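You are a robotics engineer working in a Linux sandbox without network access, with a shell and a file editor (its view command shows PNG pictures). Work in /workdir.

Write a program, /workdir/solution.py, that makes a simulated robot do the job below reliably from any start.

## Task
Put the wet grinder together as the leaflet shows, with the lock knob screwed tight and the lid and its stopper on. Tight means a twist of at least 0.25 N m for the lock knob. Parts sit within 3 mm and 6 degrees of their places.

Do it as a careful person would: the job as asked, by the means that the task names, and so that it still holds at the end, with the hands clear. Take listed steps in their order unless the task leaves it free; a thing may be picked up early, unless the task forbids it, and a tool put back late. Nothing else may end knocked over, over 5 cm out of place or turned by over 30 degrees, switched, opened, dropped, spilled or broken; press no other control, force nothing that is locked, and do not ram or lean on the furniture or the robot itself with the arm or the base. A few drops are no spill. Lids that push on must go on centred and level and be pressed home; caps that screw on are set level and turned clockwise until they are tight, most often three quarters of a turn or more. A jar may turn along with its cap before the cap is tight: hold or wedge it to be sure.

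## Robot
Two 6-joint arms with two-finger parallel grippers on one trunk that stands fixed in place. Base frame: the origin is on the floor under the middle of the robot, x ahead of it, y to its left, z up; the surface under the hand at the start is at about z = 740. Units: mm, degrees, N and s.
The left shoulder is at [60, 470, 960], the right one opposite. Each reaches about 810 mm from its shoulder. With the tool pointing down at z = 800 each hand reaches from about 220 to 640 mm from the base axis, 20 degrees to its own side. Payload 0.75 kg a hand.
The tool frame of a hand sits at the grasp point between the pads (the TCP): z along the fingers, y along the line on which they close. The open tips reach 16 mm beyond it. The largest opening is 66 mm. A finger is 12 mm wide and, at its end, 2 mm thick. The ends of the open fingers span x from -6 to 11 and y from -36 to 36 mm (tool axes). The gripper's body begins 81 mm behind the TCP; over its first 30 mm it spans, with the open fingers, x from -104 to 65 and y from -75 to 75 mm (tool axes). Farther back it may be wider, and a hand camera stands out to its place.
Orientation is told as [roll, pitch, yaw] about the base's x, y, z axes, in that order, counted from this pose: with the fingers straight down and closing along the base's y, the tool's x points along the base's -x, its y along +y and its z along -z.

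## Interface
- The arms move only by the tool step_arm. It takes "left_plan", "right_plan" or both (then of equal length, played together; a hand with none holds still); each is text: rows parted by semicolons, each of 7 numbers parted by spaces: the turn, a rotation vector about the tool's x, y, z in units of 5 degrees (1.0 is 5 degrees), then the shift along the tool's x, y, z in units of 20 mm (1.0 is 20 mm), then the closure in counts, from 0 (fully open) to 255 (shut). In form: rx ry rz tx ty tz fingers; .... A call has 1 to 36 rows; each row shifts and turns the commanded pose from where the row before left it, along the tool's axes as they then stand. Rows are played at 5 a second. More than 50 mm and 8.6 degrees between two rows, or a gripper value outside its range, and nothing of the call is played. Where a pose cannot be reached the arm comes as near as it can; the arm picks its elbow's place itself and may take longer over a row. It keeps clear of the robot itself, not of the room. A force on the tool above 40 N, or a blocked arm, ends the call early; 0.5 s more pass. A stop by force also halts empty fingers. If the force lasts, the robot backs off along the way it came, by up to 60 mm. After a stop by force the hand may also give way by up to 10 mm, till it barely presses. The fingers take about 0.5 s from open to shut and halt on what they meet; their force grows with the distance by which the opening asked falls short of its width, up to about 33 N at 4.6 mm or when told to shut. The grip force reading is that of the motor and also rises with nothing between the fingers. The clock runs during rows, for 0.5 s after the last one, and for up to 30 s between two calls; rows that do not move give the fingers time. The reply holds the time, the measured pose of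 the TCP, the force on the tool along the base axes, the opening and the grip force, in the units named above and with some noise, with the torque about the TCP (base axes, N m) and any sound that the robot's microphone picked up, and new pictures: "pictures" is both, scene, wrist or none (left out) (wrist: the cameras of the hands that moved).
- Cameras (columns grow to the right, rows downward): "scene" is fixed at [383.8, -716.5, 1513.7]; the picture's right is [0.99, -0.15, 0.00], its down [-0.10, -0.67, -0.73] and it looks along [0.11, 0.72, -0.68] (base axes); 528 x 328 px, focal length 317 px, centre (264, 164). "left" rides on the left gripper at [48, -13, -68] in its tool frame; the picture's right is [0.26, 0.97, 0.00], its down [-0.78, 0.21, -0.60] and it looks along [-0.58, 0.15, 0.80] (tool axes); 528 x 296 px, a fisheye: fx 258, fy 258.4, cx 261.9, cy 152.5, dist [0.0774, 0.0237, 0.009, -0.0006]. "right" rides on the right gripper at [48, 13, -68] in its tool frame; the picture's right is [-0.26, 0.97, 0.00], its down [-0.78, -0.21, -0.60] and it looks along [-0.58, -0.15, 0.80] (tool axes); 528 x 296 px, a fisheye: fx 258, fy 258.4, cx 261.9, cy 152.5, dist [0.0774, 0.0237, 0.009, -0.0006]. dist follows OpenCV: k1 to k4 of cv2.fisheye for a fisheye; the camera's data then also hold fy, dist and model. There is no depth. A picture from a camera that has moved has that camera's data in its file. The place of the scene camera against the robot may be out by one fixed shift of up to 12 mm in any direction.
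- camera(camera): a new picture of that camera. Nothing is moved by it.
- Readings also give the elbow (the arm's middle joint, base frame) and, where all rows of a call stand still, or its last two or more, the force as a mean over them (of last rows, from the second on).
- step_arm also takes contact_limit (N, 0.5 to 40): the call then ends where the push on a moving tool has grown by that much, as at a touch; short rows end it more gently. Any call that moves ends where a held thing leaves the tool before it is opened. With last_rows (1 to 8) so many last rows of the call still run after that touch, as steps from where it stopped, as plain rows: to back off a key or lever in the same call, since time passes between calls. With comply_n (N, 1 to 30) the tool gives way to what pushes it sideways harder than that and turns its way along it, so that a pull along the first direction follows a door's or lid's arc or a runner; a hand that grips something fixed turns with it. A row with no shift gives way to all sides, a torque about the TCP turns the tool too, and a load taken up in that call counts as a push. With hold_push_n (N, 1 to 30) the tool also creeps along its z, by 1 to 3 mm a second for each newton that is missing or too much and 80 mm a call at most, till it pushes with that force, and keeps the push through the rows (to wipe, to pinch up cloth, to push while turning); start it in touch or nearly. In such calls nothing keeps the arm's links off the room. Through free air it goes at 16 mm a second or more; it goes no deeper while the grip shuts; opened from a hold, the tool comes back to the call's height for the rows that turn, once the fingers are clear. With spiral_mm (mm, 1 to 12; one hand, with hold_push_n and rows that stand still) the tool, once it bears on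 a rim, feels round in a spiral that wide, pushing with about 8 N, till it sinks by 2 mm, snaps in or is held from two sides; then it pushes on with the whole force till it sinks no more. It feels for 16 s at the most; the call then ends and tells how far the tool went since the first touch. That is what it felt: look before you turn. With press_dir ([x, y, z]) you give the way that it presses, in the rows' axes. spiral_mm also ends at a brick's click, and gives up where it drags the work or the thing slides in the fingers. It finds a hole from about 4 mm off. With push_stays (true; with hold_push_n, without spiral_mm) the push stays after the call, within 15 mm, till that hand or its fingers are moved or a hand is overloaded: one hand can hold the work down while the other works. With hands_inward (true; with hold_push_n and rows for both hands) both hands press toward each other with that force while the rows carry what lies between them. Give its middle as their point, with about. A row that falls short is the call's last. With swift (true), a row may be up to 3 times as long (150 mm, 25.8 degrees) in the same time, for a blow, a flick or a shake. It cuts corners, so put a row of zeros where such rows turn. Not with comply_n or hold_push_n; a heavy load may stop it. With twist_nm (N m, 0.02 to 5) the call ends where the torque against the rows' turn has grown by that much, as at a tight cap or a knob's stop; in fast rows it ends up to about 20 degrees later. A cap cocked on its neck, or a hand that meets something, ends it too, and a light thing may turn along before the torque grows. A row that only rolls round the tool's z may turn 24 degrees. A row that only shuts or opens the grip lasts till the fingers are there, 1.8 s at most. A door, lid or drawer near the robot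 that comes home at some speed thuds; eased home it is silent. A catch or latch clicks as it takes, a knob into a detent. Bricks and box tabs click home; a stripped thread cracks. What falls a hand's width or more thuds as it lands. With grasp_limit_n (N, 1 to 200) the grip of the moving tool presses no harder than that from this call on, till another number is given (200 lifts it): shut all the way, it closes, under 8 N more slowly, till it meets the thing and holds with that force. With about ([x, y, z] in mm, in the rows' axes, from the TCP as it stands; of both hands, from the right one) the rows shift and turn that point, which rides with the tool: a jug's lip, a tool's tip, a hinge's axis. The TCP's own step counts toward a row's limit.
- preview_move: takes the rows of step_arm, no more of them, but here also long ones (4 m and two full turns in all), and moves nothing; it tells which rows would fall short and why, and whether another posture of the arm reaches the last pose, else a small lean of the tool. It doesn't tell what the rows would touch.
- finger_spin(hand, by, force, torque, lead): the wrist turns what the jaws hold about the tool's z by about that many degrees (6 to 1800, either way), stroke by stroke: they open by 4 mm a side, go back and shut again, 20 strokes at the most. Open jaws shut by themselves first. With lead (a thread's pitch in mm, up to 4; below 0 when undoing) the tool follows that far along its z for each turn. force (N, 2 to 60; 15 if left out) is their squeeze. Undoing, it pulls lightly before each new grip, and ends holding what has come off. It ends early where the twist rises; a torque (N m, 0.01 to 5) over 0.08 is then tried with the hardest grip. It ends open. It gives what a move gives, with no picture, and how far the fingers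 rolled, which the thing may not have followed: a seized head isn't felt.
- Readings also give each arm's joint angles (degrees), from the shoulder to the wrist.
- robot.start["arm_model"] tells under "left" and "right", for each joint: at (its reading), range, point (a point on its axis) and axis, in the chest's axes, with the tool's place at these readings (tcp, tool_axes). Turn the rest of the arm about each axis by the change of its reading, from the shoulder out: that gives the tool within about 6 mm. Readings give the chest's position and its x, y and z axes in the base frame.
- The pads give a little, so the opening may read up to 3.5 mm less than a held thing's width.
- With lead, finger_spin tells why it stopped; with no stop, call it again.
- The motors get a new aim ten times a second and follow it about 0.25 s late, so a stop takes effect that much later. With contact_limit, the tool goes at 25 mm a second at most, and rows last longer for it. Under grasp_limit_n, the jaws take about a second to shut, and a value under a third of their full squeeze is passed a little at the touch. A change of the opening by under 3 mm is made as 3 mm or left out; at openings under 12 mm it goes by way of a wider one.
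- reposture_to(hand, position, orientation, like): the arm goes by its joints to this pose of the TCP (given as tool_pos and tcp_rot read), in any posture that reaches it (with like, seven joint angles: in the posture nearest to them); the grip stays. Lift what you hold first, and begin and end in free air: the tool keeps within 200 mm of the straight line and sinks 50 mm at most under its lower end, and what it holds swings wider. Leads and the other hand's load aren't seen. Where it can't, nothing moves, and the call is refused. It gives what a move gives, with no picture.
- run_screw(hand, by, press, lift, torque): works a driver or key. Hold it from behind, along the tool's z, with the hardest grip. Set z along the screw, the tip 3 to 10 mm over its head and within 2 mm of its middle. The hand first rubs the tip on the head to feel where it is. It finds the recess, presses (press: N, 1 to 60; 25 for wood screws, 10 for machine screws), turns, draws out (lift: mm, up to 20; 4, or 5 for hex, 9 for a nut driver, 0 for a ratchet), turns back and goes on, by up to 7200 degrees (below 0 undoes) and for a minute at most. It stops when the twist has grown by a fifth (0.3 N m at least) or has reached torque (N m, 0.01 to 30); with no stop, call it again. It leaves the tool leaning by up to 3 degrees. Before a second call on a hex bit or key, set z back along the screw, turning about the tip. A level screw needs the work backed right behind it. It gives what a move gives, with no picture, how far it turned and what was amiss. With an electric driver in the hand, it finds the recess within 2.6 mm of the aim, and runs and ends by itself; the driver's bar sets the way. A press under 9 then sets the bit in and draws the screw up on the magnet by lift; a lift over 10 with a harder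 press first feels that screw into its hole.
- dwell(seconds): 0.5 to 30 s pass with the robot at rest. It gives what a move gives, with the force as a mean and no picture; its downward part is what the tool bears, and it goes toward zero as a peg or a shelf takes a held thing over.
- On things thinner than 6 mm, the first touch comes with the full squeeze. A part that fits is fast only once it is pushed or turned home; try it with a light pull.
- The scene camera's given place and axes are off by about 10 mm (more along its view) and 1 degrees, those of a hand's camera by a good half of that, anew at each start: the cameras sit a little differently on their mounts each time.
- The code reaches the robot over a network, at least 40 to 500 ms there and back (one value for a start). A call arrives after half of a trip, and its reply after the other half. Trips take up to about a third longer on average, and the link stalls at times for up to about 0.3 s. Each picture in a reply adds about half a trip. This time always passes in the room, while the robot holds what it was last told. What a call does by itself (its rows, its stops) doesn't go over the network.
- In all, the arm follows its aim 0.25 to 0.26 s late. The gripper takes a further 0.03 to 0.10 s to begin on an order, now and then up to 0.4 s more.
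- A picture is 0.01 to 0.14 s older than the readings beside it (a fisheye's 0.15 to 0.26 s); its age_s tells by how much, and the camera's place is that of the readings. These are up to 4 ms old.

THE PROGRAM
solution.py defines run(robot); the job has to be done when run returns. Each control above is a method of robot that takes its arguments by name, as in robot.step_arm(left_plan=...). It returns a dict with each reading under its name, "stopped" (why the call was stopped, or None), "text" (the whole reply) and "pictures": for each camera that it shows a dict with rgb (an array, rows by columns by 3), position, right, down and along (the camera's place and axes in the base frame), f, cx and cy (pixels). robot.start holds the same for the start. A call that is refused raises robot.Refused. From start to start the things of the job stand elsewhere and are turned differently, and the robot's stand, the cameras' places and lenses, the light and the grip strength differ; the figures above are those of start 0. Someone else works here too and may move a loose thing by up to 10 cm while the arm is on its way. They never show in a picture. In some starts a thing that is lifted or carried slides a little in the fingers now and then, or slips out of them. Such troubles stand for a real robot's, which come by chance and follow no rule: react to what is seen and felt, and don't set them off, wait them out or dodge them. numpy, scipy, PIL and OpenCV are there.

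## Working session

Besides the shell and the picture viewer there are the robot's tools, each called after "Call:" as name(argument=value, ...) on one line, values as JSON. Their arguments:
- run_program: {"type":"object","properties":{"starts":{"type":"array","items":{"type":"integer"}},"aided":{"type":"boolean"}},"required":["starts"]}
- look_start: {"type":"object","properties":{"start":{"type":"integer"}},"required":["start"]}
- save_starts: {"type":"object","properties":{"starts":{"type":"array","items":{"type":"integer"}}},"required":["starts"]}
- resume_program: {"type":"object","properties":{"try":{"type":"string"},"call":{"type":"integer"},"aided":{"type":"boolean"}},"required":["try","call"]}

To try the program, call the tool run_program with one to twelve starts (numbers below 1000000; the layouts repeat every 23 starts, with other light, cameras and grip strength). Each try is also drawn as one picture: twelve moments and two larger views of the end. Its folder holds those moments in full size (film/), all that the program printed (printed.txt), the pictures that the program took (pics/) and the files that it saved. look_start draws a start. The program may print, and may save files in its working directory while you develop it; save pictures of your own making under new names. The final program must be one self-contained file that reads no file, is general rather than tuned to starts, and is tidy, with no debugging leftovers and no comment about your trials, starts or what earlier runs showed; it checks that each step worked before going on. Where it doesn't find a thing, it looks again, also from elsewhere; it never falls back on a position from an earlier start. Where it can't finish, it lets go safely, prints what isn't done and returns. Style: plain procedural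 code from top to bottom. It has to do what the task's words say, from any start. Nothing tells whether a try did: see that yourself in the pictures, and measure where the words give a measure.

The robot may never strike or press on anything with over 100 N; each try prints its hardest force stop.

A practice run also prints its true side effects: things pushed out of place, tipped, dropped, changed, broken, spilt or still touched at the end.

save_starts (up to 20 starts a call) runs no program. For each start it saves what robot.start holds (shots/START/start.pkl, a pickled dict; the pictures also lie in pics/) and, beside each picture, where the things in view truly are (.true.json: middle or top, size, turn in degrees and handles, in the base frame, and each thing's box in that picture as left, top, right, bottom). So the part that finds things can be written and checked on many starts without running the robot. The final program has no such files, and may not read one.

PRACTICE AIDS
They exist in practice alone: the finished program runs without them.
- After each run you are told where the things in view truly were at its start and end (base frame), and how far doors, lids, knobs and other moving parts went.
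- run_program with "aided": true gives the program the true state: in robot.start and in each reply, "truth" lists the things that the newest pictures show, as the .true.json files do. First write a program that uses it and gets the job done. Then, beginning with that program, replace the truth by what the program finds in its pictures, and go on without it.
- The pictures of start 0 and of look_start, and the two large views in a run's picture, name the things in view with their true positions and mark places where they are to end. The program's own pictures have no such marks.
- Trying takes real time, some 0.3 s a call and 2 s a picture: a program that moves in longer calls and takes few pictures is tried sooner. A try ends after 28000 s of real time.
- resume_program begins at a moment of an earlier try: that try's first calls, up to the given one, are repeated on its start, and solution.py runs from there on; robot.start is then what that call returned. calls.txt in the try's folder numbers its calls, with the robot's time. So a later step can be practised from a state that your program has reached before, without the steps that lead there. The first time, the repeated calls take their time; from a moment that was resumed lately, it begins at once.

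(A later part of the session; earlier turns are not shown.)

```bash
cd /workdir; python3 -c "
import json,collections
D=collections.defaultdict(list)
for s in range(32):
    try: t=json.load(open(f'shots/{s}/pics/000_scene.true.json'))
    except: continue
    for th in t['things']: D[th['name']].append((s,th['centre'],th['size'],th['yaw'],th['tilt'],th['foot_top_z']))
for k,v in D.items():
    print(k)
    for r in v: print('  ',r)
"; python3 -c "
import numpy,scipy,cv2,PIL; print(numpy.__version__,scipy.__version__,cv2.__version__,PIL.__version__)
import importlib
for m in ['matplotlib','mujoco','torch','sklearn','numba','skimage']:
    try: importlib.import_module(m); print(m,'ok')
    except Exception as e: print(m,'no')
"; which gcc g++
```

```text
grinder base
   (0, [500.0, 86.0, 875.0], [248.0, 252.0, 270.0], -76.0, 0, [740.0, 1009.0])
   (1, [518.0, 92.0, 875.0], [248.0, 252.0, 270.0], 93.0, 0, [740.0, 1009.0])
   (2, [457.0, 79.0, 875.0], [248.0, 252.0, 270.0], 80.0, 0, [740.0, 1009.0])
   (3, [503.0, 125.0, 875.0], [248.0, 252.0, 270.0], -90.0, 0, [740.0, 1009.0])
   (4, [532.0, 123.0, 875.0], [248.0, 252.0, 270.0], -87.0, 0, [740.0, 1009.0])
   (5, [526.0, 119.0, 875.0], [248.0, 252.0, 270.0], -83.0, 0, [740.0, 1009.0])
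   (6, [475.0, 92.0, 875.0], [248.0, 252.0, 270.0], -89.0, 0, [740.0, 1009.0])
   (7, [495.0, 105.0, 875.0], [248.0, 252.0, 270.0], -91.0, 0, [740.0, 1009.0])
   (8, [531.0, 126.0, 875.0], [248.0, 252.0, 270.0], 177.0, 0, [740.0, 1009.0])
   (9, [488.0, 110.0, 875.0], [248.0, 252.0, 270.0], -89.0, 0, [740.0, 1009.0])
   (10, [479.0, 102.0, 875.0], [248.0, 252.0, 270.0], -94.0, 0, [740.0, 1009.0])
   (11, [494.0, 72.0, 875.0], [248.0, 252.0, 270.0], -90.0, 0, [740.0, 1009.0])
   (12, [486.0, 53.0, 875.0], [248.0, 252.0, 270.0], -86.0, 0, [740.0, 1009.0])
   (13, [472.0, 78.0, 875.0], [248.0, 252.0, 270.0], -84.0, 0, [740.0, 1009.0])
   (14, [480.0, 130.0, 875.0], [248.0, 252.0, 270.0], -2.0, 0, [740.0, 1009.0])
   (15, [514.0, 138.0, 875.0], [248.0, 252.0, 270.0], -70.0, 0, [740.0, 1009.0])
   (16, [497.0, 77.0, 875.0], [248.0, 252.0, 270.0], -4.0, 0, [740.0, 1009.0])
   (17, [534.0, 142.0, 875.0], [248.0, 252.0, 270.0], -101.0, 0, [740.0, 1009.0])
   (18, [496.0, 92.0, 875.0], [248.0, 252.0, 270.0], -93.0, 0, [740.0, 1009.0])
   (19, [494.0, 112.0, 875.0], [248.0, 252.0, 270.0], -89.0, 0, [740.0, 1009.0])
   (20, [521.0, 85.0, 875.0], [248.0, 252.0, 270.0], -79.0, 0, [740.0, 1009.0])
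   (21, [407.0, 53.0, 875.0], [248.0, 252.0, 270.0], -91.0, 0, [740.0, 1009.0])
   (22, [504.0, 87.0, 875.0], [248.0, 252.0, 270.0], -93.0, 0, [740.0, 1009.0])
   (23, [500.0, 86.0, 875.0], [248.0, 252.0, 270.0], -76.0, 0, [740.0, 1009.0])
   (24, [518.0, 92.0, 875.0], [248.0, 252.0, 270.0], 93.0, 0, [740.0, 1009.0])
   (25, [457.0, 79.0, 875.0], [248.0, 252.0, 270.0], 80.0, 0, [740.0, 1009.0])
   (26, [503.0, 125.0, 875.0], [248.0, 252.0, 270.0], -90.0, 0, [740.0, 1009.0])
   (27, [532.0, 123.0, 875.0], [248.0, 252.0, 270.0], -87.0, 0, [740.0, 1009.0])
   (28, [526.0, 119.0, 875.0], [248.0, 252.0, 270.0], -83.0, 0, [740.0, 1009.0])
   (29, [475.0, 93.0, 875.0], [248.0, 252.0, 270.0], -89.0, 0, [740.0, 1009.0])
   (30, [495.0, 104.0, 875.0], [248.0, 252.0, 270.0], -91.0, 0, [740.0, 1009.0])
   (31, [531.0, 126.0, 875.0], [248.0, 252.0, 270.0], 177.0, 0, [740.0, 1009.0])
grinder drum
   (0, [390.0, 421.0, 795.0], [213.0, 213.0, 95.0], 86.0, 0, [748.0, 843.0])
   (1, [392.0, 411.0, 795.0], [213.0, 213.0, 95.0], 83.0, 0, [748.0, 843.0])
   (2, [318.0, 416.0, 795.0], [213.0, 213.0, 95.0], 73.0, 0, [748.0, 843.0])
   (3, [383.0, 507.0, 795.0], [213.0, 213.0, 95.0], 9.0, 0, [748.0, 843.0])
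   (4, [366.0, 504.0, 795.0], [213.0, 213.0, 95.0], -35.0, 0, [748.0, 843.0])
   (5, [387.0, 413.0, 795.0], [213.0, 213.0, 95.0], 5.0, 0, [748.0, 843.0])
   (6, [325.0, 378.0, 795.0], [213.0, 213.0, 95.0], 76.0, 0, [748.0, 843.0])
   (7, [394.0, 391.0, 795.0], [213.0, 213.0, 95.0], 99.0, 0, [748.0, 843.0])
   (8, [380.0, 515.0, 795.0], [213.0, 213.0, 95.0], -16.0, 0, [748.0, 843.0])
   (9, [367.0, 424.0, 795.0], [213.0, 213.0, 95.0], 141.0, 0, [748.0, 843.0])
   (10, [381.0, 450.0, 795.0], [213.0, 213.0, 95.0], 103.0, 0, [748.0, 843.0])
   (11, [379.0, 378.0, 795.0], [213.0, 213.0, 95.0], 47.0, 0, [748.0, 843.0])
   (12, [381.0, 407.0, 795.0], [213.0, 213.0, 95.0], 103.0, 0, [748.0, 843.0])
   (13, [371.0, 356.0, 795.0], [213.0, 213.0, 95.0], 82.0, 0, [748.0, 843.0])
   (14, [385.0, 459.0, 795.0], [213.0, 213.0, 95.0], -2.0, 0, [748.0, 843.0])
   (15, [368.0, 517.0, 795.0], [213.0, 213.0, 95.0], -84.0, 0, [748.0, 843.0])
   (16, [371.0, 434.0, 795.0], [213.0, 213.0, 95.0], 3.0, 0, [748.0, 843.0])
   (17, [392.0, 437.0, 795.0], [213.0, 213.0, 95.0], 93.0, 0, [748.0, 843.0])
   (18, [386.0, 393.0, 795.0], [213.0, 213.0, 95.0], 171.0, 0, [748.0, 843.0])
   (19, [375.0, 420.0, 795.0], [213.0, 213.0, 95.0], 114.0, 0, [748.0, 843.0])
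   (20, [373.0, 425.0, 795.0], [213.0, 213.0, 95.0], -166.0, 0, [748.0, 843.0])
   (21, [365.0, 372.0, 795.0], [213.0, 213.0, 95.0], -86.0, 0, [748.0, 843.0])
   (22, [390.0, 379.0, 795.0], [213.0, 213.0, 95.0], 89.0, 0, [748.0, 843.0])
   (23, [390.0, 421.0, 795.0], [213.0, 213.0, 95.0], 86.0, 0, [748.0, 843.0])
   (24, [392.0, 411.0, 795.0], [213.0, 213.0, 95.0], 83.0, 0, [748.0, 843.0])
   (25, [318.0, 416.0, 795.0], [213.0, 213.0, 95.0], 73.0, 0, [748.0, 843.0])
   (26, [383.0, 507.0, 795.0], [213.0, 213.0, 95.0], 9.0, 0, [748.0, 843.0])
   (27, [366.0, 504.0, 795.0], [213.0, 213.0, 95.0], -35.0, 0, [748.0, 843.0])
   (28, [387.0, 413.0, 795.0], [213.0, 213.0, 95.0], 5.0, 0, [748.0, 843.0])
   (29, [325.0, 378.0, 795.0], [213.0, 213.0, 95.0], 76.0, 0, [748.0, 843.0])
   (30, [394.0, 391.0, 795.0], [213.0, 213.0, 95.0], 99.0, 0, [748.0, 843.0])
   (31, [380.0, 515.0, 795.0], [213.0, 213.0, 95.0], -16.0, 0, [748.0, 843.0])
roller holder
   (0, [680.0, -166.0, 771.0], [63.0, 63.0, 62.0], 92.0, 0, [740.0, 802.0])
   (1, [648.0, -122.0, 776.0], [63.0, 63.0, 62.0], 15.0, 9, [739.0, 812.0])
   (2, [596.0, -125.0, 776.0], [63.0, 63.0, 62.0], -3.0, 10, [740.0, 812.0])
   (3, [690.0, -132.0, 771.0], [63.0, 63.0, 62.0], -97.0, 0, [740.0, 802.0])
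   (4, [703.0, -151.0, 771.0], [63.0, 63.0, 62.0], -119.0, 0, [740.0, 802.0])
   (5, [667.0, -171.0, 771.0], [63.0, 63.0, 62.0], -39.0, 0, [740.0, 802.0])
   (6, [657.0, -142.0, 771.0], [63.0, 63.0, 62.0], -111.0, 0, [740.0, 802.0])
   (7, [644.0, -140.0, 776.0], [63.0, 63.0, 62.0], 39.0, 10, [738.0, 814.0])
   (8, [721.0, -148.0, 771.0], [63.0, 63.0, 62.0], -106.0, 0, [740.0, 802.0])
   (9, [708.0, -144.0, 771.0], [63.0, 63.0, 62.0], -91.0, 0, [740.0, 802.0])
   (10, [570.0, -124.0, 779.0], [63.0, 63.0, 62.0], 52.0, 0, [748.0, 810.0])
   (11, [573.0, -186.0, 779.0], [63.0, 63.0, 62.0], -149.0, 0, [748.0, 810.0])
   (12, [643.0, -137.0, 776.0], [63.0, 63.0, 62.0], -117.0, 10, [739.0, 814.0])
   (13, [632.0, -243.0, 777.0], [63.0, 63.0, 62.0], -173.0, 11, [740.0, 814.0])
   (14, [572.0, -167.0, 779.0], [63.0, 63.0, 62.0], -96.0, 0, [748.0, 810.0])
   (15, [598.0, -107.0, 779.0], [63.0, 63.0, 62.0], 19.0, 0, [748.0, 810.0])
   (16, [592.0, -134.0, 779.0], [63.0, 63.0, 62.0], -56.0, 0, [748.0, 810.0])
   (17, [611.0, -111.0, 779.0], [63.0, 63.0, 62.0], 2.0, 0, [748.0, 810.0])
   (18, [575.0, -140.0, 779.0], [63.0, 63.0, 62.0], -90.0, 0, [748.0, 810.0])
   (19, [680.0, -144.0, 771.0], [63.0, 63.0, 62.0], 70.0, 0, [740.0, 802.0])
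   (20, [686.0, -145.0, 771.0], [63.0, 63.0, 62.0], -123.0, 0, [740.0, 802.0])
   (21, [600.0, -156.0, 771.0], [63.0, 63.0, 62.0], -143.0, 0, [740.0, 802.0])
   (22, [575.0, -140.0, 779.0], [63.0, 63.0, 62.0], -90.0, 0, [748.0, 810.0])
   (23, [680.0, -166.0, 771.0], [63.0, 63.0, 62.0], 92.0, 0, [740.0, 802.0])
   (24, [648.0, -122.0, 776.0], [63.0, 63.0, 62.0], 15.0, 9, [739.0, 812.0])
   (25, [596.0, -125.0, 776.0], [63.0, 63.0, 62.0], -3.0, 10, [740.0, 812.0])
   (26, [690.0, -132.0, 771.0], [63.0, 63.0, 62.0], -97.0, 0, [740.0, 802.0])
   (27, [703.0, -151.0, 771.0], [63.0, 63.0, 62.0], -119.0, 0, [740.0, 802.0])
   (28, [667.0, -171.0, 771.0], [63.0, 63.0, 62.0], -39.0, 0, [740.0, 802.0])
   (29, [658.0, -142.0, 771.0], [63.0, 63.0, 62.0], -111.0, 0, [740.0, 802.0])
   (30, [644.0, -141.0, 776.0], [63.0, 63.0, 62.0], 39.0, 10, [738.0, 814.0])
   (31, [721.0, -147.0, 771.0], [63.0, 63.0, 62.0], -106.0, 0, [740.0, 802.0])
stone roller
   (0, [419.0, -137.0, 782.0], [67.0, 68.0, 68.0], -90.0, 6, [744.0, 819.0])
   (0, [419.0, -242.0, 782.0], [67.0, 68.0, 68.0], -90.0, 6, [744.0, 819.0])
   (1, [419.0, -137.0, 782.0], [67.0, 68.0, 68.0], -90.0, 6, [744.0, 819.0])
   (1, [419.0, -242.0, 782.0], [67.0, 68.0, 68.0], -90.0, 6, [744.0, 819.0])
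   (2, [369.0, -137.0, 782.0], [67.0, 68.0, 68.0], -90.0, 6, [744.0, 819.0])
   (2, [369.0, -242.0, 782.0], [67.0, 68.0, 68.0], -90.0, 6, [744.0, 819.0])
   (3, [419.0, -137.0, 782.0], [67.0, 68.0, 68.0], -90.0, 6, [744.0, 819.0])
   (3, [419.0, -242.0, 782.0], [67.0, 68.0, 68.0], -90.0, 6, [744.0, 819.0])
   (4, [419.0, -137.0, 782.0], [67.0, 68.0, 68.0], -90.0, 6, [744.0, 819.0])
   (4, [419.0, -242.0, 782.0], [67.0, 68.0, 68.0], -90.0, 6, [744.0, 819.0])
   (5, [419.0, -87.0, 782.0], [67.0, 68.0, 68.0], -90.0, 6, [744.0, 819.0])
   (5, [419.0, -192.0, 782.0], [67.0, 68.0, 68.0], -90.0, 6, [744.0, 819.0])
   (6, [301.0, -102.0, 774.0], [67.0, 68.0, 68.0], 103.0, 0, [740.0, 808.0])
   (6, [366.0, -257.0, 782.0], [67.0, 68.0, 68.0], -78.0, 6, [744.0, 819.0])
   (7, [419.0, -137.0, 782.0], [67.0, 68.0, 68.0], -90.0, 6, [744.0, 819.0])
   (7, [419.0, -242.0, 782.0], [67.0, 68.0, 68.0], -90.0, 6, [744.0, 819.0])
   (8, [419.0, -137.0, 782.0], [67.0, 68.0, 68.0], -90.0, 6, [744.0, 819.0])
   (8, [419.0, -242.0, 782.0], [67.0, 68.0, 68.0], -90.0, 6, [744.0, 819.0])
   (9, [419.0, -137.0, 782.0], [67.0, 68.0, 68.0], -90.0, 6, [744.0, 819.0])
   (9, [419.0, -242.0, 782.0], [67.0, 68.0, 68.0], -90.0, 6, [744.0, 819.0])
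   (10, [419.0, -137.0, 782.0], [67.0, 68.0, 68.0], -90.0, 6, [744.0, 819.0])
   (10, [419.0, -242.0, 782.0], [67.0, 68.0, 68.0], -90.0, 6, [744.0, 819.0])
   (11, [418.0, -129.0, 782.0], [67.0, 68.0, 68.0], -90.0, 6, [744.0, 819.0])
   (11, [417.0, -234.0, 782.0], [67.0, 68.0, 68.0], -90.0, 6, [744.0, 819.0])
   (12, [419.0, -137.0, 782.0], [67.0, 68.0, 68.0], -90.0, 6, [744.0, 819.0])
   (12, [419.0, -242.0, 782.0], [67.0, 68.0, 68.0], -90.0, 6, [744.0, 819.0])
   (13, [414.0, -131.0, 782.0], [67.0, 68.0, 68.0], -92.0, 6, [744.0, 819.0])
   (13, [411.0, -236.0, 782.0], [67.0, 68.0, 68.0], -92.0, 6, [744.0, 819.0])
   (14, [417.0, -146.0, 782.0], [67.0, 68.0, 68.0], -96.0, 6, [744.0, 819.0])
   (14, [405.0, -251.0, 782.0], [67.0, 68.0, 68.0], -96.0, 6, [744.0, 819.0])
   (15, [419.0, -87.0, 782.0], [67.0, 68.0, 68.0], -90.0, 6, [744.0, 819.0])
   (15, [419.0, -192.0, 782.0], [67.0, 68.0, 68.0], -90.0, 6, [744.0, 819.0])
   (16, [419.0, -137.0, 782.0], [67.0, 68.0, 68.0], -90.0, 6, [744.0, 819.0])
   (16, [419.0, -242.0, 782.0], [67.0, 68.0, 68.0], -90.0, 6, [744.0, 819.0])
   (17, [419.0, -87.0, 782.0], [67.0, 68.0, 68.0], -90.0, 6, [744.0, 819.0])
   (17, [419.0, -192.0, 782.0], [67.0, 68.0, 68.0], -90.0, 6, [744.0, 819.0])
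   (18, [419.0, -137.0, 782.0], [67.0, 68.0, 68.0], -90.0, 6, [744.0, 819.0])
   (18, [419.0, -242.0, 782.0], [67.0, 68.0, 68.0], -90.0, 6, [744.0, 819.0])
   (19, [419.0, -137.0, 782.0], [67.0, 68.0, 68.0], -90.0, 6, [744.0, 819.0])
   (19, [419.0, -242.0, 782.0], [67.0, 68.0, 68.0], -90.0, 6, [744.0, 819.0])
   (20, [419.0, -137.0, 782.0], [67.0, 68.0, 68.0], -90.0, 6, [744.0, 819.0])
   (20, [419.0, -242.0, 782.0], [67.0, 68.0, 68.0], -90.0, 6, [744.0, 819.0])
   (21, [319.0, -137.0, 782.0], [67.0, 68.0, 68.0], -90.0, 6, [744.0, 819.0])
   (21, [319.0, -242.0, 782.0], [67.0, 68.0, 68.0], -90.0, 6, [744.0, 819.0])
   (22, [419.0, -137.0, 782.0], [67.0, 68.0, 68.0], -90.0, 6, [744.0, 819.0])
   (22, [419.0, -242.0, 782.0], [67.0, 68.0, 68.0], -90.0, 6, [744.0, 819.0])
   (23, [419.0, -137.0, 782.0], [67.0, 68.0, 68.0], -90.0, 6, [744.0, 819.0])
   (23, [419.0, -242.0, 782.0], [67.0, 68.0, 68.0], -90.0, 6, [744.0, 819.0])
   (24, [419.0, -137.0, 782.0], [67.0, 68.0, 68.0], -90.0, 6, [744.0, 819.0])
   (24, [419.0, -242.0, 782.0], [67.0, 68.0, 68.0], -90.0, 6, [744.0, 819.0])
   (25, [369.0, -137.0, 782.0], [67.0, 68.0, 68.0], -90.0, 6, [744.0, 819.0])
   (25, [369.0, -242.0, 782.0], [67.0, 68.0, 68.0], -90.0, 6, [744.0, 819.0])
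   (26, [419.0, -137.0, 782.0], [67.0, 68.0, 68.0], -90.0, 6, [744.0, 819.0])
   (26, [419.0, -242.0, 782.0], [67.0, 68.0, 68.0], -90.0, 6, [744.0, 819.0])
   (27, [419.0, -137.0, 782.0], [67.0, 68.0, 68.0], -90.0, 6, [744.0, 819.0])
   (27, [419.0, -242.0, 782.0], [67.0, 68.0, 68.0], -90.0, 6, [744.0, 819.0])
   (28, [419.0, -87.0, 782.0], [67.0, 68.0, 68.0], -90.0, 6, [744.0, 819.0])
   (28, [419.0, -192.0, 782.0], [67.0, 68.0, 68.0], -90.0, 6, [744.0, 819.0])
   (29, [301.0, -101.0, 774.0], [67.0, 68.0, 68.0], 103.0, 0, [740.0, 808.0])
   (29, [366.0, -257.0, 782.0], [67.0, 68.0, 68.0], -78.0, 6, [744.0, 819.0])
   (30, [419.0, -137.0, 782.0], [67.0, 68.0, 68.0], -90.0, 6, [744.0, 819.0])
   (30, [419.0, -242.0, 782.0], [67.0, 68.0, 68.0], -90.0, 6, [744.0, 819.0])
   (31, [419.0, -137.0, 782.0], [67.0, 68.0, 68.0], -90.0, 6, [744.0, 819.0])
   (31, [419.0, -242.0, 782.0], [67.0, 68.0, 68.0], -90.0, 6, [744.0, 819.0])
batter wiper
   (0, [390.0, -368.0, 785.0], [78.0, 18.0, 74.0], -90.0, 0, [748.0, 822.0])
   (0, [450.0, -368.0, 785.0], [78.0, 18.0, 74.0], -90.0, 0, [748.0, 822.0])
   (1, [390.0, -368.0, 785.0], [78.0, 18.0, 74.0], -90.0, 0, [748.0, 822.0])
   (1, [450.0, -368.0, 785.0], [78.0, 18.0, 74.0], -90.0, 0, [748.0, 822.0])
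   (2, [340.0, -368.0, 785.0], [78.0, 18.0, 74.0], -90.0, 0, [748.0, 822.0])
   (2, [400.0, -368.0, 785.0], [78.0, 18.0, 74.0], -90.0, 0, [748.0, 822.0])
   (3, [390.0, -368.0, 785.0], [78.0, 18.0, 74.0], -90.0, 0, [748.0, 822.0])
   (3, [450.0, -368.0, 785.0], [78.0, 18.0, 74.0], -90.0, 0, [748.0, 822.0])
   (4, [390.0, -368.0, 785.0], [78.0, 18.0, 74.0], -90.0, 0, [748.0, 822.0])
   (4, [450.0, -368.0, 785.0], [78.0, 18.0, 74.0], -90.0, 0, [748.0, 822.0])
   (5, [390.0, -318.0, 785.0], [78.0, 18.0, 74.0], -90.0, 0, [748.0, 822.0])
   (5, [450.0, -318.0, 785.0], [78.0, 18.0, 74.0], -90.0, 0, [748.0, 822.0])
   (6, [364.0, -386.0, 785.0], [78.0, 18.0, 74.0], -78.0, 0, [748.0, 822.0])
   (6, [423.0, -374.0, 785.0], [78.0, 18.0, 74.0], -78.0, 0, [748.0, 822.0])
   (7, [390.0, -368.0, 785.0], [78.0, 18.0, 74.0], -90.0, 0, [748.0, 822.0])
   (7, [450.0, -368.0, 785.0], [78.0, 18.0, 74.0], -90.0, 0, [748.0, 822.0])
   (8, [390.0, -368.0, 785.0], [78.0, 18.0, 74.0], -90.0, 0, [748.0, 822.0])
   (8, [450.0, -368.0, 785.0], [78.0, 18.0, 74.0], -90.0, 0, [748.0, 822.0])
   (9, [390.0, -368.0, 785.0], [78.0, 18.0, 74.0], -90.0, 0, [748.0, 822.0])
   (9, [450.0, -368.0, 785.0], [78.0, 18.0, 74.0], -90.0, 0, [748.0, 822.0])
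   (10, [390.0, -368.0, 785.0], [78.0, 18.0, 74.0], -90.0, 0, [748.0, 822.0])
   (10, [450.0, -368.0, 785.0], [78.0, 18.0, 74.0], -90.0, 0, [748.0, 822.0])
   (11, [389.0, -359.0, 785.0], [78.0, 18.0, 74.0], -90.0, 0, [748.0, 822.0])
   (11, [449.0, -360.0, 785.0], [78.0, 18.0, 74.0], -90.0, 0, [748.0, 822.0])
   (12, [390.0, -368.0, 785.0], [78.0, 18.0, 74.0], -90.0, 0, [748.0, 822.0])
   (12, [450.0, -368.0, 785.0], [78.0, 18.0, 74.0], -90.0, 0, [748.0, 822.0])
   (13, [379.0, -361.0, 785.0], [78.0, 18.0, 74.0], -92.0, 0, [748.0, 822.0])
   (13, [439.0, -363.0, 785.0], [78.0, 18.0, 74.0], -92.0, 0, [748.0, 822.0])
   (14, [363.0, -373.0, 785.0], [78.0, 18.0, 74.0], -96.0, 0, [748.0, 822.0])
   (14, [422.0, -379.0, 785.0], [78.0, 18.0, 74.0], -96.0, 0, [748.0, 822.0])
   (15, [390.0, -318.0, 785.0], [78.0, 18.0, 74.0], -90.0, 0, [748.0, 822.0])
< truncated lines 197-252 >
...75.0, -190.0, 756.0], [62.0, 62.0, 16.0], 180.0, 0, [748.0, 764.0])
   (22, [692.0, -186.0, 748.0], [62.0, 62.0, 16.0], -68.0, 0, [740.0, 756.0])
   (23, [576.0, -198.0, 756.0], [62.0, 62.0, 16.0], 180.0, 0, [748.0, 764.0])
   (24, [650.0, -247.0, 752.0], [62.0, 62.0, 16.0], -51.0, 8, [738.0, 767.0])
   (25, [659.0, -227.0, 748.0], [62.0, 62.0, 16.0], -122.0, 0, [740.0, 756.0])
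   (26, [682.0, -236.0, 748.0], [62.0, 62.0, 16.0], -90.0, 0, [740.0, 756.0])
   (27, [613.0, -254.0, 756.0], [62.0, 62.0, 16.0], 23.0, 0, [748.0, 764.0])
   (28, [570.0, -138.0, 756.0], [62.0, 62.0, 16.0], 179.0, 0, [748.0, 764.0])
   (29, [519.0, -222.0, 756.0], [62.0, 62.0, 16.0], 102.0, 0, [748.0, 764.0])
   (30, [575.0, -240.0, 756.0], [62.0, 62.0, 16.0], 90.0, 0, [748.0, 764.0])
   (31, [600.0, -218.0, 756.0], [62.0, 62.0, 16.0], -148.0, 0, [748.0, 764.0])
buffer ring
   (0, [736.0, -302.0, 746.0], [24.0, 23.0, 12.0], -155.0, 0, [740.0, 752.0])
   (1, [753.0, -295.0, 746.0], [24.0, 23.0, 12.0], 17.0, 0, [740.0, 752.0])
   (2, [525.0, -119.0, 754.0], [24.0, 23.0, 12.0], -97.0, 0, [748.0, 760.0])
   (3, [544.0, -117.0, 754.0], [24.0, 23.0, 12.0], -95.0, 0, [748.0, 760.0])
   (4, [578.0, -89.0, 751.0], [24.0, 23.0, 12.0], 1.0, 32, [740.0, 763.0])
   (5, [663.0, -260.0, 746.0], [24.0, 23.0, 12.0], -104.0, 0, [740.0, 752.0])
   (6, [490.0, -92.0, 754.0], [24.0, 23.0, 12.0], 35.0, 0, [748.0, 760.0])
   (7, [509.0, -76.0, 746.0], [24.0, 23.0, 12.0], 39.0, 0, [740.0, 752.0])
   (8, [623.0, -299.0, 754.0], [24.0, 23.0, 12.0], -9.0, 0, [748.0, 760.0])
   (9, [507.0, -98.0, 754.0], [24.0, 23.0, 12.0], -40.0, 0, [748.0, 760.0])
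   (10, [742.0, -285.0, 746.0], [24.0, 23.0, 12.0], 118.0, 0, [740.0, 752.0])
   (11, [646.0, -86.0, 746.0], [24.0, 23.0, 12.0], 164.0, 0, [740.0, 752.0])
   (12, [552.0, -310.0, 754.0], [24.0, 23.0, 12.0], -147.0, 0, [748.0, 760.0])
   (13, [505.0, -93.0, 754.0], [24.0, 23.0, 12.0], -41.0, 0, [748.0, 760.0])
   (14, [755.0, -336.0, 746.0], [24.0, 23.0, 12.0], -51.0, 0, [740.0, 752.0])
   (15, [722.0, -242.0, 746.0], [24.0, 23.0, 12.0], 80.0, 0, [740.0, 752.0])
   (16, [731.0, -365.0, 746.0], [24.0, 23.0, 12.0], 110.0, 0, [740.0, 752.0])
   (17, [713.0, -233.0, 746.0], [24.0, 23.0, 12.0], 38.0, 0, [740.0, 752.0])
   (18, [591.0, -274.0, 754.0], [24.0, 23.0, 12.0], 106.0, 0, [748.0, 760.0])
   (19, [713.0, -270.0, 746.0], [24.0, 23.0, 12.0], 163.0, 0, [740.0, 752.0])
   (20, [703.0, -275.0, 746.0], [24.0, 23.0, 12.0], -48.0, 0, [740.0, 752.0])
   (21, [569.0, -330.0, 746.0], [24.0, 23.0, 12.0], -102.0, 0, [740.0, 752.0])
   (22, [640.0, -109.0, 746.0], [24.0, 23.0, 12.0], -29.0, 0, [740.0, 752.0])
   (23, [736.0, -302.0, 746.0], [24.0, 23.0, 12.0], -155.0, 0, [740.0, 752.0])
   (24, [753.0, -295.0, 746.0], [24.0, 23.0, 12.0], 17.0, 0, [740.0, 752.0])
   (25, [525.0, -119.0, 754.0], [24.0, 23.0, 12.0], -97.0, 0, [748.0, 760.0])
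   (26, [544.0, -117.0, 754.0], [24.0, 23.0, 12.0], -95.0, 0, [748.0, 760.0])
   (27, [578.0, -89.0, 751.0], [24.0, 23.0, 12.0], 1.0, 32, [740.0, 763.0])
   (28, [663.0, -260.0, 746.0], [24.0, 23.0, 12.0], -104.0, 0, [740.0, 752.0])
   (29, [490.0, -92.0, 754.0], [24.0, 23.0, 12.0], 35.0, 0, [748.0, 760.0])
   (30, [509.0, -76.0, 746.0], [24.0, 23.0, 12.0], 39.0, 0, [740.0, 752.0])
   (31, [623.0, -299.0, 754.0], [24.0, 23.0, 12.0], -9.0, 0, [748.0, 760.0])
grinder lid
   (0, [645.0, 496.0, 792.0], [216.0, 216.0, 88.0], 73.0, 0, [748.0, 836.0])
   (1, [632.0, 380.0, 792.0], [216.0, 216.0, 88.0], 83.0, 0, [748.0, 836.0])
   (2, [597.0, 383.0, 792.0], [216.0, 216.0, 88.0], 91.0, 0, [748.0, 836.0])
   (3, [644.0, 400.0, 792.0], [216.0, 216.0, 88.0], 85.0, 0, [748.0, 836.0])
   (4, [646.0, 487.0, 792.0], [216.0, 216.0, 88.0], -87.0, 0, [748.0, 836.0])
   (5, [681.0, 541.0, 790.0], [216.0, 216.0, 88.0], -138.0, 4, [738.0, 843.0])
   (6, [635.0, 464.0, 791.0], [216.0, 216.0, 88.0], 117.0, 4, [737.0, 845.0])
   (7, [633.0, 428.0, 792.0], [216.0, 216.0, 88.0], 99.0, 0, [748.0, 836.0])
   (8, [644.0, 428.0, 792.0], [216.0, 216.0, 88.0], 89.0, 0, [748.0, 836.0])
   (9, [637.0, 390.0, 792.0], [216.0, 216.0, 88.0], 85.0, 0, [748.0, 836.0])
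   (10, [679.0, 484.0, 791.0], [216.0, 216.0, 88.0], 72.0, 4, [737.0, 846.0])
   (11, [649.0, 400.0, 792.0], [216.0, 216.0, 88.0], 92.0, 0, [748.0, 836.0])
   (12, [678.0, 459.0, 791.0], [216.0, 216.0, 88.0], -81.0, 4, [736.0, 846.0])
   (13, [698.0, 485.0, 791.0], [216.0, 216.0, 88.0], -24.0, 4, [738.0, 843.0])
   (14, [631.0, 497.0, 792.0], [216.0, 216.0, 88.0], 83.0, 0, [748.0, 836.0])
   (15, [646.0, 468.0, 792.0], [216.0, 216.0, 88.0], 91.0, 0, [748.0, 836.0])
   (16, [632.0, 353.0, 792.0], [216.0, 216.0, 88.0], 90.0, 0, [748.0, 836.0])
   (17, [634.0, 452.0, 792.0], [216.0, 216.0, 88.0], 93.0, 0, [748.0, 836.0])
   (18, [646.0, 450.0, 792.0], [216.0, 216.0, 88.0], 175.0, 0, [748.0, 836.0])
   (19, [644.0, 421.0, 792.0], [216.0, 216.0, 88.0], 89.0, 0, [748.0, 836.0])
   (20, [642.0, 434.0, 792.0], [216.0, 216.0, 88.0], 95.0, 0, [748.0, 836.0])
   (21, [599.0, 352.0, 792.0], [216.0, 216.0, 88.0], 3.0, 0, [748.0, 836.0])
   (22, [632.0, 376.0, 792.0], [216.0, 216.0, 88.0], 89.0, 0, [748.0, 836.0])
   (23, [645.0, 496.0, 792.0], [216.0, 216.0, 88.0], 73.0, 0, [748.0, 836.0])
   (24, [632.0, 380.0, 792.0], [216.0, 216.0, 88.0], 83.0, 0, [748.0, 836.0])
   (25, [598.0, 383.0, 792.0], [216.0, 216.0, 88.0], 91.0, 0, [748.0, 836.0])
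   (26, [644.0, 400.0, 792.0], [216.0, 216.0, 88.0], 85.0, 0, [748.0, 836.0])
   (27, [646.0, 487.0, 792.0], [216.0, 216.0, 88.0], -87.0, 0, [748.0, 836.0])
   (28, [681.0, 541.0, 790.0], [216.0, 216.0, 88.0], -138.0, 4, [738.0, 843.0])
   (29, [634.0, 464.0, 791.0], [216.0, 216.0, 88.0], 117.0, 4, [737.0, 845.0])
   (30, [634.0, 428.0, 792.0], [216.0, 216.0, 88.0], 99.0, 0, [748.0, 836.0])
   (31, [644.0, 428.0, 792.0], [216.0, 216.0, 88.0], 89.0, 0, [748.0, 836.0])
lid stopper
   (0, [508.0, -305.0, 763.0], [48.0, 48.0, 30.0], 90.0, 0, [748.0, 778.0])
   (1, [529.0, -329.0, 763.0], [48.0, 48.0, 30.0], -163.0, 0, [748.0, 778.0])
   (2, [470.0, -260.0, 763.0], [48.0, 48.0, 30.0], 11.0, 0, [748.0, 778.0])
   (3, [506.0, -242.0, 763.0], [48.0, 48.0, 30.0], 42.0, 0, [748.0, 778.0])
   (4, [508.0, -305.0, 763.0], [48.0, 48.0, 30.0], 90.0, 0, [748.0, 778.0])
   (5, [509.0, -268.0, 763.0], [48.0, 48.0, 30.0], -18.0, 0, [748.0, 778.0])
   (6, [467.0, -300.0, 763.0], [48.0, 48.0, 30.0], 102.0, 0, [748.0, 778.0])
   (7, [508.0, -305.0, 763.0], [48.0, 48.0, 30.0], 90.0, 0, [748.0, 778.0])
   (8, [508.0, -212.0, 763.0], [48.0, 48.0, 30.0], -102.0, 0, [748.0, 778.0])
   (9, [497.0, -164.0, 763.0], [48.0, 48.0, 30.0], -62.0, 0, [748.0, 778.0])
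   (10, [502.0, -261.0, 763.0], [48.0, 48.0, 30.0], 76.0, 0, [748.0, 778.0])
   (11, [507.0, -297.0, 763.0], [48.0, 48.0, 30.0], 90.0, 0, [748.0, 778.0])
   (12, [533.0, -166.0, 763.0], [48.0, 48.0, 30.0], -57.0, 0, [748.0, 778.0])
   (13, [519.0, -286.0, 763.0], [48.0, 48.0, 30.0], -46.0, 0, [748.0, 778.0])
   (14, [506.0, -306.0, 763.0], [48.0, 48.0, 30.0], -64.0, 0, [748.0, 778.0])
   (15, [502.0, -219.0, 763.0], [48.0, 48.0, 30.0], -85.0, 0, [748.0, 778.0])
   (16, [535.0, -257.0, 763.0], [48.0, 48.0, 30.0], -169.0, 0, [748.0, 778.0])
   (17, [501.0, -183.0, 763.0], [48.0, 48.0, 30.0], 121.0, 0, [748.0, 778.0])
   (18, [530.0, -346.0, 763.0], [48.0, 48.0, 30.0], -84.0, 0, [748.0, 778.0])
   (19, [496.0, -164.0, 763.0], [48.0, 48.0, 30.0], 65.0, 0, [748.0, 778.0])
   (20, [504.0, -339.0, 763.0], [48.0, 48.0, 30.0], -160.0, 0, [748.0, 778.0])
   (21, [405.0, -287.0, 763.0], [48.0, 48.0, 30.0], 159.0, 0, [748.0, 778.0])
   (22, [512.0, -316.0, 763.0], [48.0, 48.0, 30.0], -162.0, 0, [748.0, 778.0])
   (23, [508.0, -305.0, 763.0], [48.0, 48.0, 30.0], 90.0, 0, [748.0, 778.0])
   (24, [529.0, -329.0, 763.0], [48.0, 48.0, 30.0], -163.0, 0, [748.0, 778.0])
   (25, [470.0, -260.0, 763.0], [48.0, 48.0, 30.0], 11.0, 0, [748.0, 778.0])
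   (26, [506.0, -242.0, 763.0], [48.0, 48.0, 30.0], 42.0, 0, [748.0, 778.0])
   (27, [508.0, -305.0, 763.0], [48.0, 48.0, 30.0], 90.0, 0, [748.0, 778.0])
   (28, [509.0, -268.0, 763.0], [48.0, 48.0, 30.0], -18.0, 0, [748.0, 778.0])
   (29, [467.0, -300.0, 763.0], [48.0, 48.0, 30.0], 102.0, 0, [748.0, 778.0])
   (30, [508.0, -305.0, 763.0], [48.0, 48.0, 30.0], 90.0, 0, [748.0, 778.0])
   (31, [508.0, -212.0, 763.0], [48.0, 48.0, 30.0], -102.0, 0, [748.0, 778.0])
lock knob
   (0, [643.0, -360.0, 752.0], [38.0, 38.0, 24.0], 77.0, 0, [740.0, 764.0])
   (1, [574.0, -400.0, 760.0], [38.0, 38.0, 24.0], 34.0, 0, [748.0, 772.0])
   (2, [632.0, -352.0, 752.0], [38.0, 38.0, 24.0], 16.0, 0, [740.0, 764.0])
   (3, [528.0, -404.0, 760.0], [38.0, 38.0, 24.0], 87.0, 0, [748.0, 772.0])
   (4, [665.0, -402.0, 752.0], [38.0, 38.0, 24.0], 58.0, 0, [740.0, 764.0])
   (5, [515.0, -351.0, 760.0], [38.0, 38.0, 24.0], 125.0, 0, [748.0, 772.0])
   (6, [560.0, -341.0, 760.0], [38.0, 38.0, 24.0], 173.0, 0, [748.0, 772.0])
   (7, [668.0, -373.0, 752.0], [38.0, 38.0, 24.0], 117.0, 0, [740.0, 764.0])
   (8, [752.0, -406.0, 752.0], [38.0, 38.0, 24.0], -53.0, 0, [740.0, 764.0])
   (9, [531.0, -410.0, 760.0], [38.0, 38.0, 24.0], -157.0, 0, [748.0, 772.0])
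   (10, [728.0, -397.0, 752.0], [38.0, 38.0, 24.0], -47.0, 0, [740.0, 764.0])
   (11, [697.0, -370.0, 752.0], [38.0, 38.0, 24.0], -160.0, 0, [740.0, 764.0])
   (12, [577.0, -407.0, 760.0], [38.0, 38.0, 24.0], 23.0, 0, [748.0, 772.0])
   (13, [500.0, -393.0, 760.0], [38.0, 38.0, 24.0], 0.0, 0, [748.0, 772.0])
   (14, [713.0, -393.0, 752.0], [38.0, 38.0, 24.0], -172.0, 0, [740.0, 764.0])
   (15, [641.0, -303.0, 755.0], [38.0, 38.0, 24.0], -20.0, 44, [730.0, 781.0])
   (16, [573.0, -367.0, 760.0], [38.0, 38.0, 24.0], -91.0, 0, [748.0, 772.0])
   (17, [516.0, -357.0, 760.0], [38.0, 38.0, 24.0], 152.0, 0, [748.0, 772.0])
   (18, [606.0, -373.0, 760.0], [38.0, 38.0, 24.0], -76.0, 0, [748.0, 772.0])
   (19, [540.0, -390.0, 760.0], [38.0, 38.0, 24.0], 40.0, 0, [748.0, 772.0])
   (20, [698.0, -382.0, 752.0], [38.0, 38.0, 24.0], -1.0, 0, [740.0, 764.0])
   (21, [433.0, -402.0, 760.0], [38.0, 38.0, 24.0], 158.0, 0, [748.0, 772.0])
   (22, [714.0, -366.0, 752.0], [38.0, 38.0, 24.0], -105.0, 0, [740.0, 764.0])
   (23, [643.0, -360.0, 752.0], [38.0, 38.0, 24.0], 77.0, 0, [740.0, 764.0])
   (24, [574.0, -400.0, 760.0], [38.0, 38.0, 24.0], 34.0, 0, [748.0, 772.0])
   (25, [632.0, -353.0, 752.0], [38.0, 38.0, 24.0], 16.0, 0, [740.0, 764.0])
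   (26, [528.0, -404.0, 760.0], [38.0, 38.0, 24.0], 87.0, 0, [748.0, 772.0])
   (27, [665.0, -402.0, 752.0], [38.0, 38.0, 24.0], 58.0, 0, [740.0, 764.0])
   (28, [515.0, -351.0, 760.0], [38.0, 38.0, 24.0], 125.0, 0, [748.0, 772.0])
   (29, [560.0, -340.0, 760.0], [38.0, 38.0, 24.0], 173.0, 0, [748.0, 772.0])
   (30, [668.0, -373.0, 752.0], [38.0, 38.0, 24.0], 117.0, 0, [740.0, 764.0])
   (31, [752.0, -405.0, 752.0], [38.0, 38.0, 24.0], -53.0, 0, [740.0, 764.0])
draining board
   (0, [490.0, -260.0, 751.0], [330.0, 270.0, 22.0], -90.0, 0, [740.0, 762.0])
   (1, [490.0, -260.0, 751.0], [330.0, 270.0, 22.0], -90.0, 0, [740.0, 762.0])
   (2, [475.0, 380.0, 744.0], [250.0, 470.0, 8.0], -89.0, 0, [740.0, 748.0])
   (2, [440.0, -260.0, 751.0], [330.0, 270.0, 22.0], -90.0, 0, [740.0, 762.0])
   (3, [490.0, -260.0, 751.0], [330.0, 270.0, 22.0], -90.0, 0, [740.0, 762.0])
   (3, [523.0, 411.0, 744.0], [250.0, 470.0, 8.0], -95.0, 0, [740.0, 748.0])
   (4, [512.0, 408.0, 744.0], [250.0, 470.0, 8.0], -90.0, 0, [740.0, 748.0])
   (4, [490.0, -260.0, 751.0], [330.0, 270.0, 22.0], -90.0, 0, [740.0, 762.0])
   (5, [490.0, -210.0, 751.0], [330.0, 270.0, 22.0], -90.0, 0, [740.0, 762.0])
   (5, [508.0, 446.0, 744.0], [250.0, 470.0, 8.0], -87.0, 0, [740.0, 748.0])
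   (6, [440.0, -260.0, 751.0], [330.0, 270.0, 22.0], -78.0, 0, [740.0, 762.0])
   (6, [460.0, 393.0, 744.0], [250.0, 470.0, 8.0], -90.0, 0, [740.0, 748.0])
   (7, [490.0, -260.0, 751.0], [330.0, 270.0, 22.0], -90.0, 0, [740.0, 762.0])
   (8, [490.0, -260.0, 751.0], [330.0, 270.0, 22.0], -90.0, 0, [740.0, 762.0])
   (8, [522.0, 430.0, 744.0], [250.0, 470.0, 8.0], -91.0, 0, [740.0, 748.0])
   (9, [490.0, -260.0, 751.0], [330.0, 270.0, 22.0], -90.0, 0, [740.0, 762.0])
   (11, [528.0, 395.0, 744.0], [250.0, 470.0, 8.0], -88.0, 0, [740.0, 748.0])
   (11, [489.0, -252.0, 751.0], [330.0, 270.0, 22.0], -90.0, 0, [740.0, 762.0])
   (12, [490.0, -260.0, 751.0], [330.0, 270.0, 22.0], -90.0, 0, [740.0, 762.0])
   (12, [507.0, 378.0, 744.0], [250.0, 470.0, 8.0], -88.0, 0, [740.0, 748.0])
   (13, [524.0, 395.0, 744.0], [250.0, 470.0, 8.0], -88.0, 0, [740.0, 748.0])
   (13, [482.0, -257.0, 751.0], [330.0, 270.0, 22.0], -92.0, 0, [740.0, 762.0])
   (14, [474.0, -277.0, 751.0], [330.0, 270.0, 22.0], -96.0, 0, [740.0, 762.0])
   (15, [524.0, 465.0, 744.0], [250.0, 470.0, 8.0], -89.0, 0, [740.0, 748.0])
   (16, [490.0, -260.0, 751.0], [330.0, 270.0, 22.0], -90.0, 0, [740.0, 762.0])
   (17, [512.0, 444.0, 744.0], [250.0, 470.0, 8.0], -87.0, 0, [740.0, 748.0])
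   (17, [490.0, -210.0, 751.0], [330.0, 270.0, 22.0], -90.0, 0, [740.0, 762.0])
   (18, [490.0, -260.0, 751.0], [330.0, 270.0, 22.0], -90.0, 0, [740.0, 762.0])
   (18, [515.0, 381.0, 744.0], [250.0, 470.0, 8.0], -87.0, 0, [740.0, 748.0])
   (19, [490.0, -260.0, 751.0], [330.0, 270.0, 22.0], -90.0, 0, [740.0, 762.0])
   (19, [522.0, 423.0, 744.0], [250.0, 470.0, 8.0], -91.0, 0, [740.0, 748.0])
   (20, [490.0, -260.0, 751.0], [330.0, 270.0, 22.0], -90.0, 0, [740.0, 762.0])
   (20, [520.0, 424.0, 744.0], [250.0, 470.0, 8.0], -85.0, 0, [740.0, 748.0])
   (21, [390.0, -260.0, 751.0], [330.0, 270.0, 22.0], -90.0, 0, [740.0, 762.0])
   (21, [430.0, 334.0, 744.0], [250.0, 470.0, 8.0], -88.0, 0, [740.0, 748.0])
   (22, [510.0, 378.0, 744.0], [250.0, 470.0, 8.0], -91.0, 0, [740.0, 748.0])
   (23, [490.0, -260.0, 751.0], [330.0, 270.0, 22.0], -90.0, 0, [740.0, 762.0])
   (23, [510.0, 414.0, 744.0], [250.0, 470.0, 8.0], -94.0, 0, [740.0, 748.0])
   (24, [490.0, -260.0, 751.0], [330.0, 270.0, 22.0], -90.0, 0, [740.0, 762.0])
   (24, [511.0, 396.0, 744.0], [250.0, 470.0, 8.0], -97.0, 0, [740.0, 748.0])
   (25, [440.0, -260.0, 751.0], [330.0, 270.0, 22.0], -90.0, 0, [740.0, 762.0])
   (25, [476.0, 380.0, 744.0], [250.0, 470.0, 8.0], -89.0, 0, [740.0, 748.0])
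   (26, [490.0, -260.0, 751.0], [330.0, 270.0, 22.0], -90.0, 0, [740.0, 762.0])
   (27, [512.0, 408.0, 744.0], [250.0, 470.0, 8.0], -90.0, 0, [740.0, 748.0])
   (27, [490.0, -260.0, 751.0], [330.0, 270.0, 22.0], -90.0, 0, [740.0, 762.0])
   (28, [490.0, -210.0, 751.0], [330.0, 270.0, 22.0], -90.0, 0, [740.0, 762.0])
   (29, [460.0, 393.0, 744.0], [250.0, 470.0, 8.0], -90.0, 0, [740.0, 748.0])
   (29, [440.0, -260.0, 751.0], [330.0, 270.0, 22.0], -78.0, 0, [740.0, 762.0])
   (30, [490.0, -260.0, 751.0], [330.0, 270.0, 22.0], -90.0, 0, [740.0, 762.0])
   (30, [513.0, 409.0, 744.0], [250.0, 470.0, 8.0], -81.0, 0, [740.0, 748.0])
2.3.5 1.16.1 4.12.0 12.3.0
matplotlib no
mujoco ok
torch no
sklearn no
numba no
skimage nowhich: no gcc in (/usr/local/sbin:/usr/local/bin:/usr/sbin:/usr/bin:/sbin:/bin)
which: no g++ in (/usr/local/sbin:/usr/local/bin:/usr/sbin:/usr/bin:/sbin:/bin)
```

```bash
cd /workdir; mkdir -p tmp; cat > tools.py <<'EOF'
import cv2, numpy as np, json, sys
def up(src,dst,k=3,crop=None):
    im=cv2.imread(src)
    if crop: x0,y0,x1,y1=crop; im=im[y0:y1,x0:x1]
    cv2.imwrite(dst,cv2.resize(im,None,fx=k,fy=k,interpolation=cv2.INTER_CUBIC))
def grid(srcs,dst,cols=2,k=1,labels=None):
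    ims=[cv2.imread(s) if isinstance(s,str) else s for s in srcs]
    ims=[cv2.resize(i,None,fx=k,fy=k,interpolation=cv2.INTER_CUBIC if k>=1 else cv2.INTER_AREA) for i in ims]
    h=max(i.shape[0] for i in ims); w=max(i.shape[1] for i in ims)
    rows=(len(ims)+cols-1)//cols
    G=np.zeros((rows*h,cols*w,3),np.uint8)
    for n,i in enumerate(ims):
        i=i.copy()
        lab=labels[n] if labels else (srcs[n].split('/')[-1] if isinstance(srcs[n],str) else str(n))
        cv2.putText(i,str(lab),(3,14),0,0.5,(0,0,0),3); cv2.putText(i,str(lab),(3,14),0,0.5,(0,255,255),1)
        G[n//cols*h:n//cols*h+i.shape[0],n%cols*w:n%cols*w+i.shape[1]]=i
    cv2.imwrite(dst,G)
EOF
python3 -c "
from tools import *
up('shots/0/pics/000_scene.png','tmp/a.png',4,(170,60,490,328))
grid([f'shots/{s}/pics/000_scene.png' for s in (2,5,6,8,14,15,21,23,29)],'tmp/b.png',3,1,[2,5,6,8,14,15,21,23,29])
"
```

```text
(no output)
```

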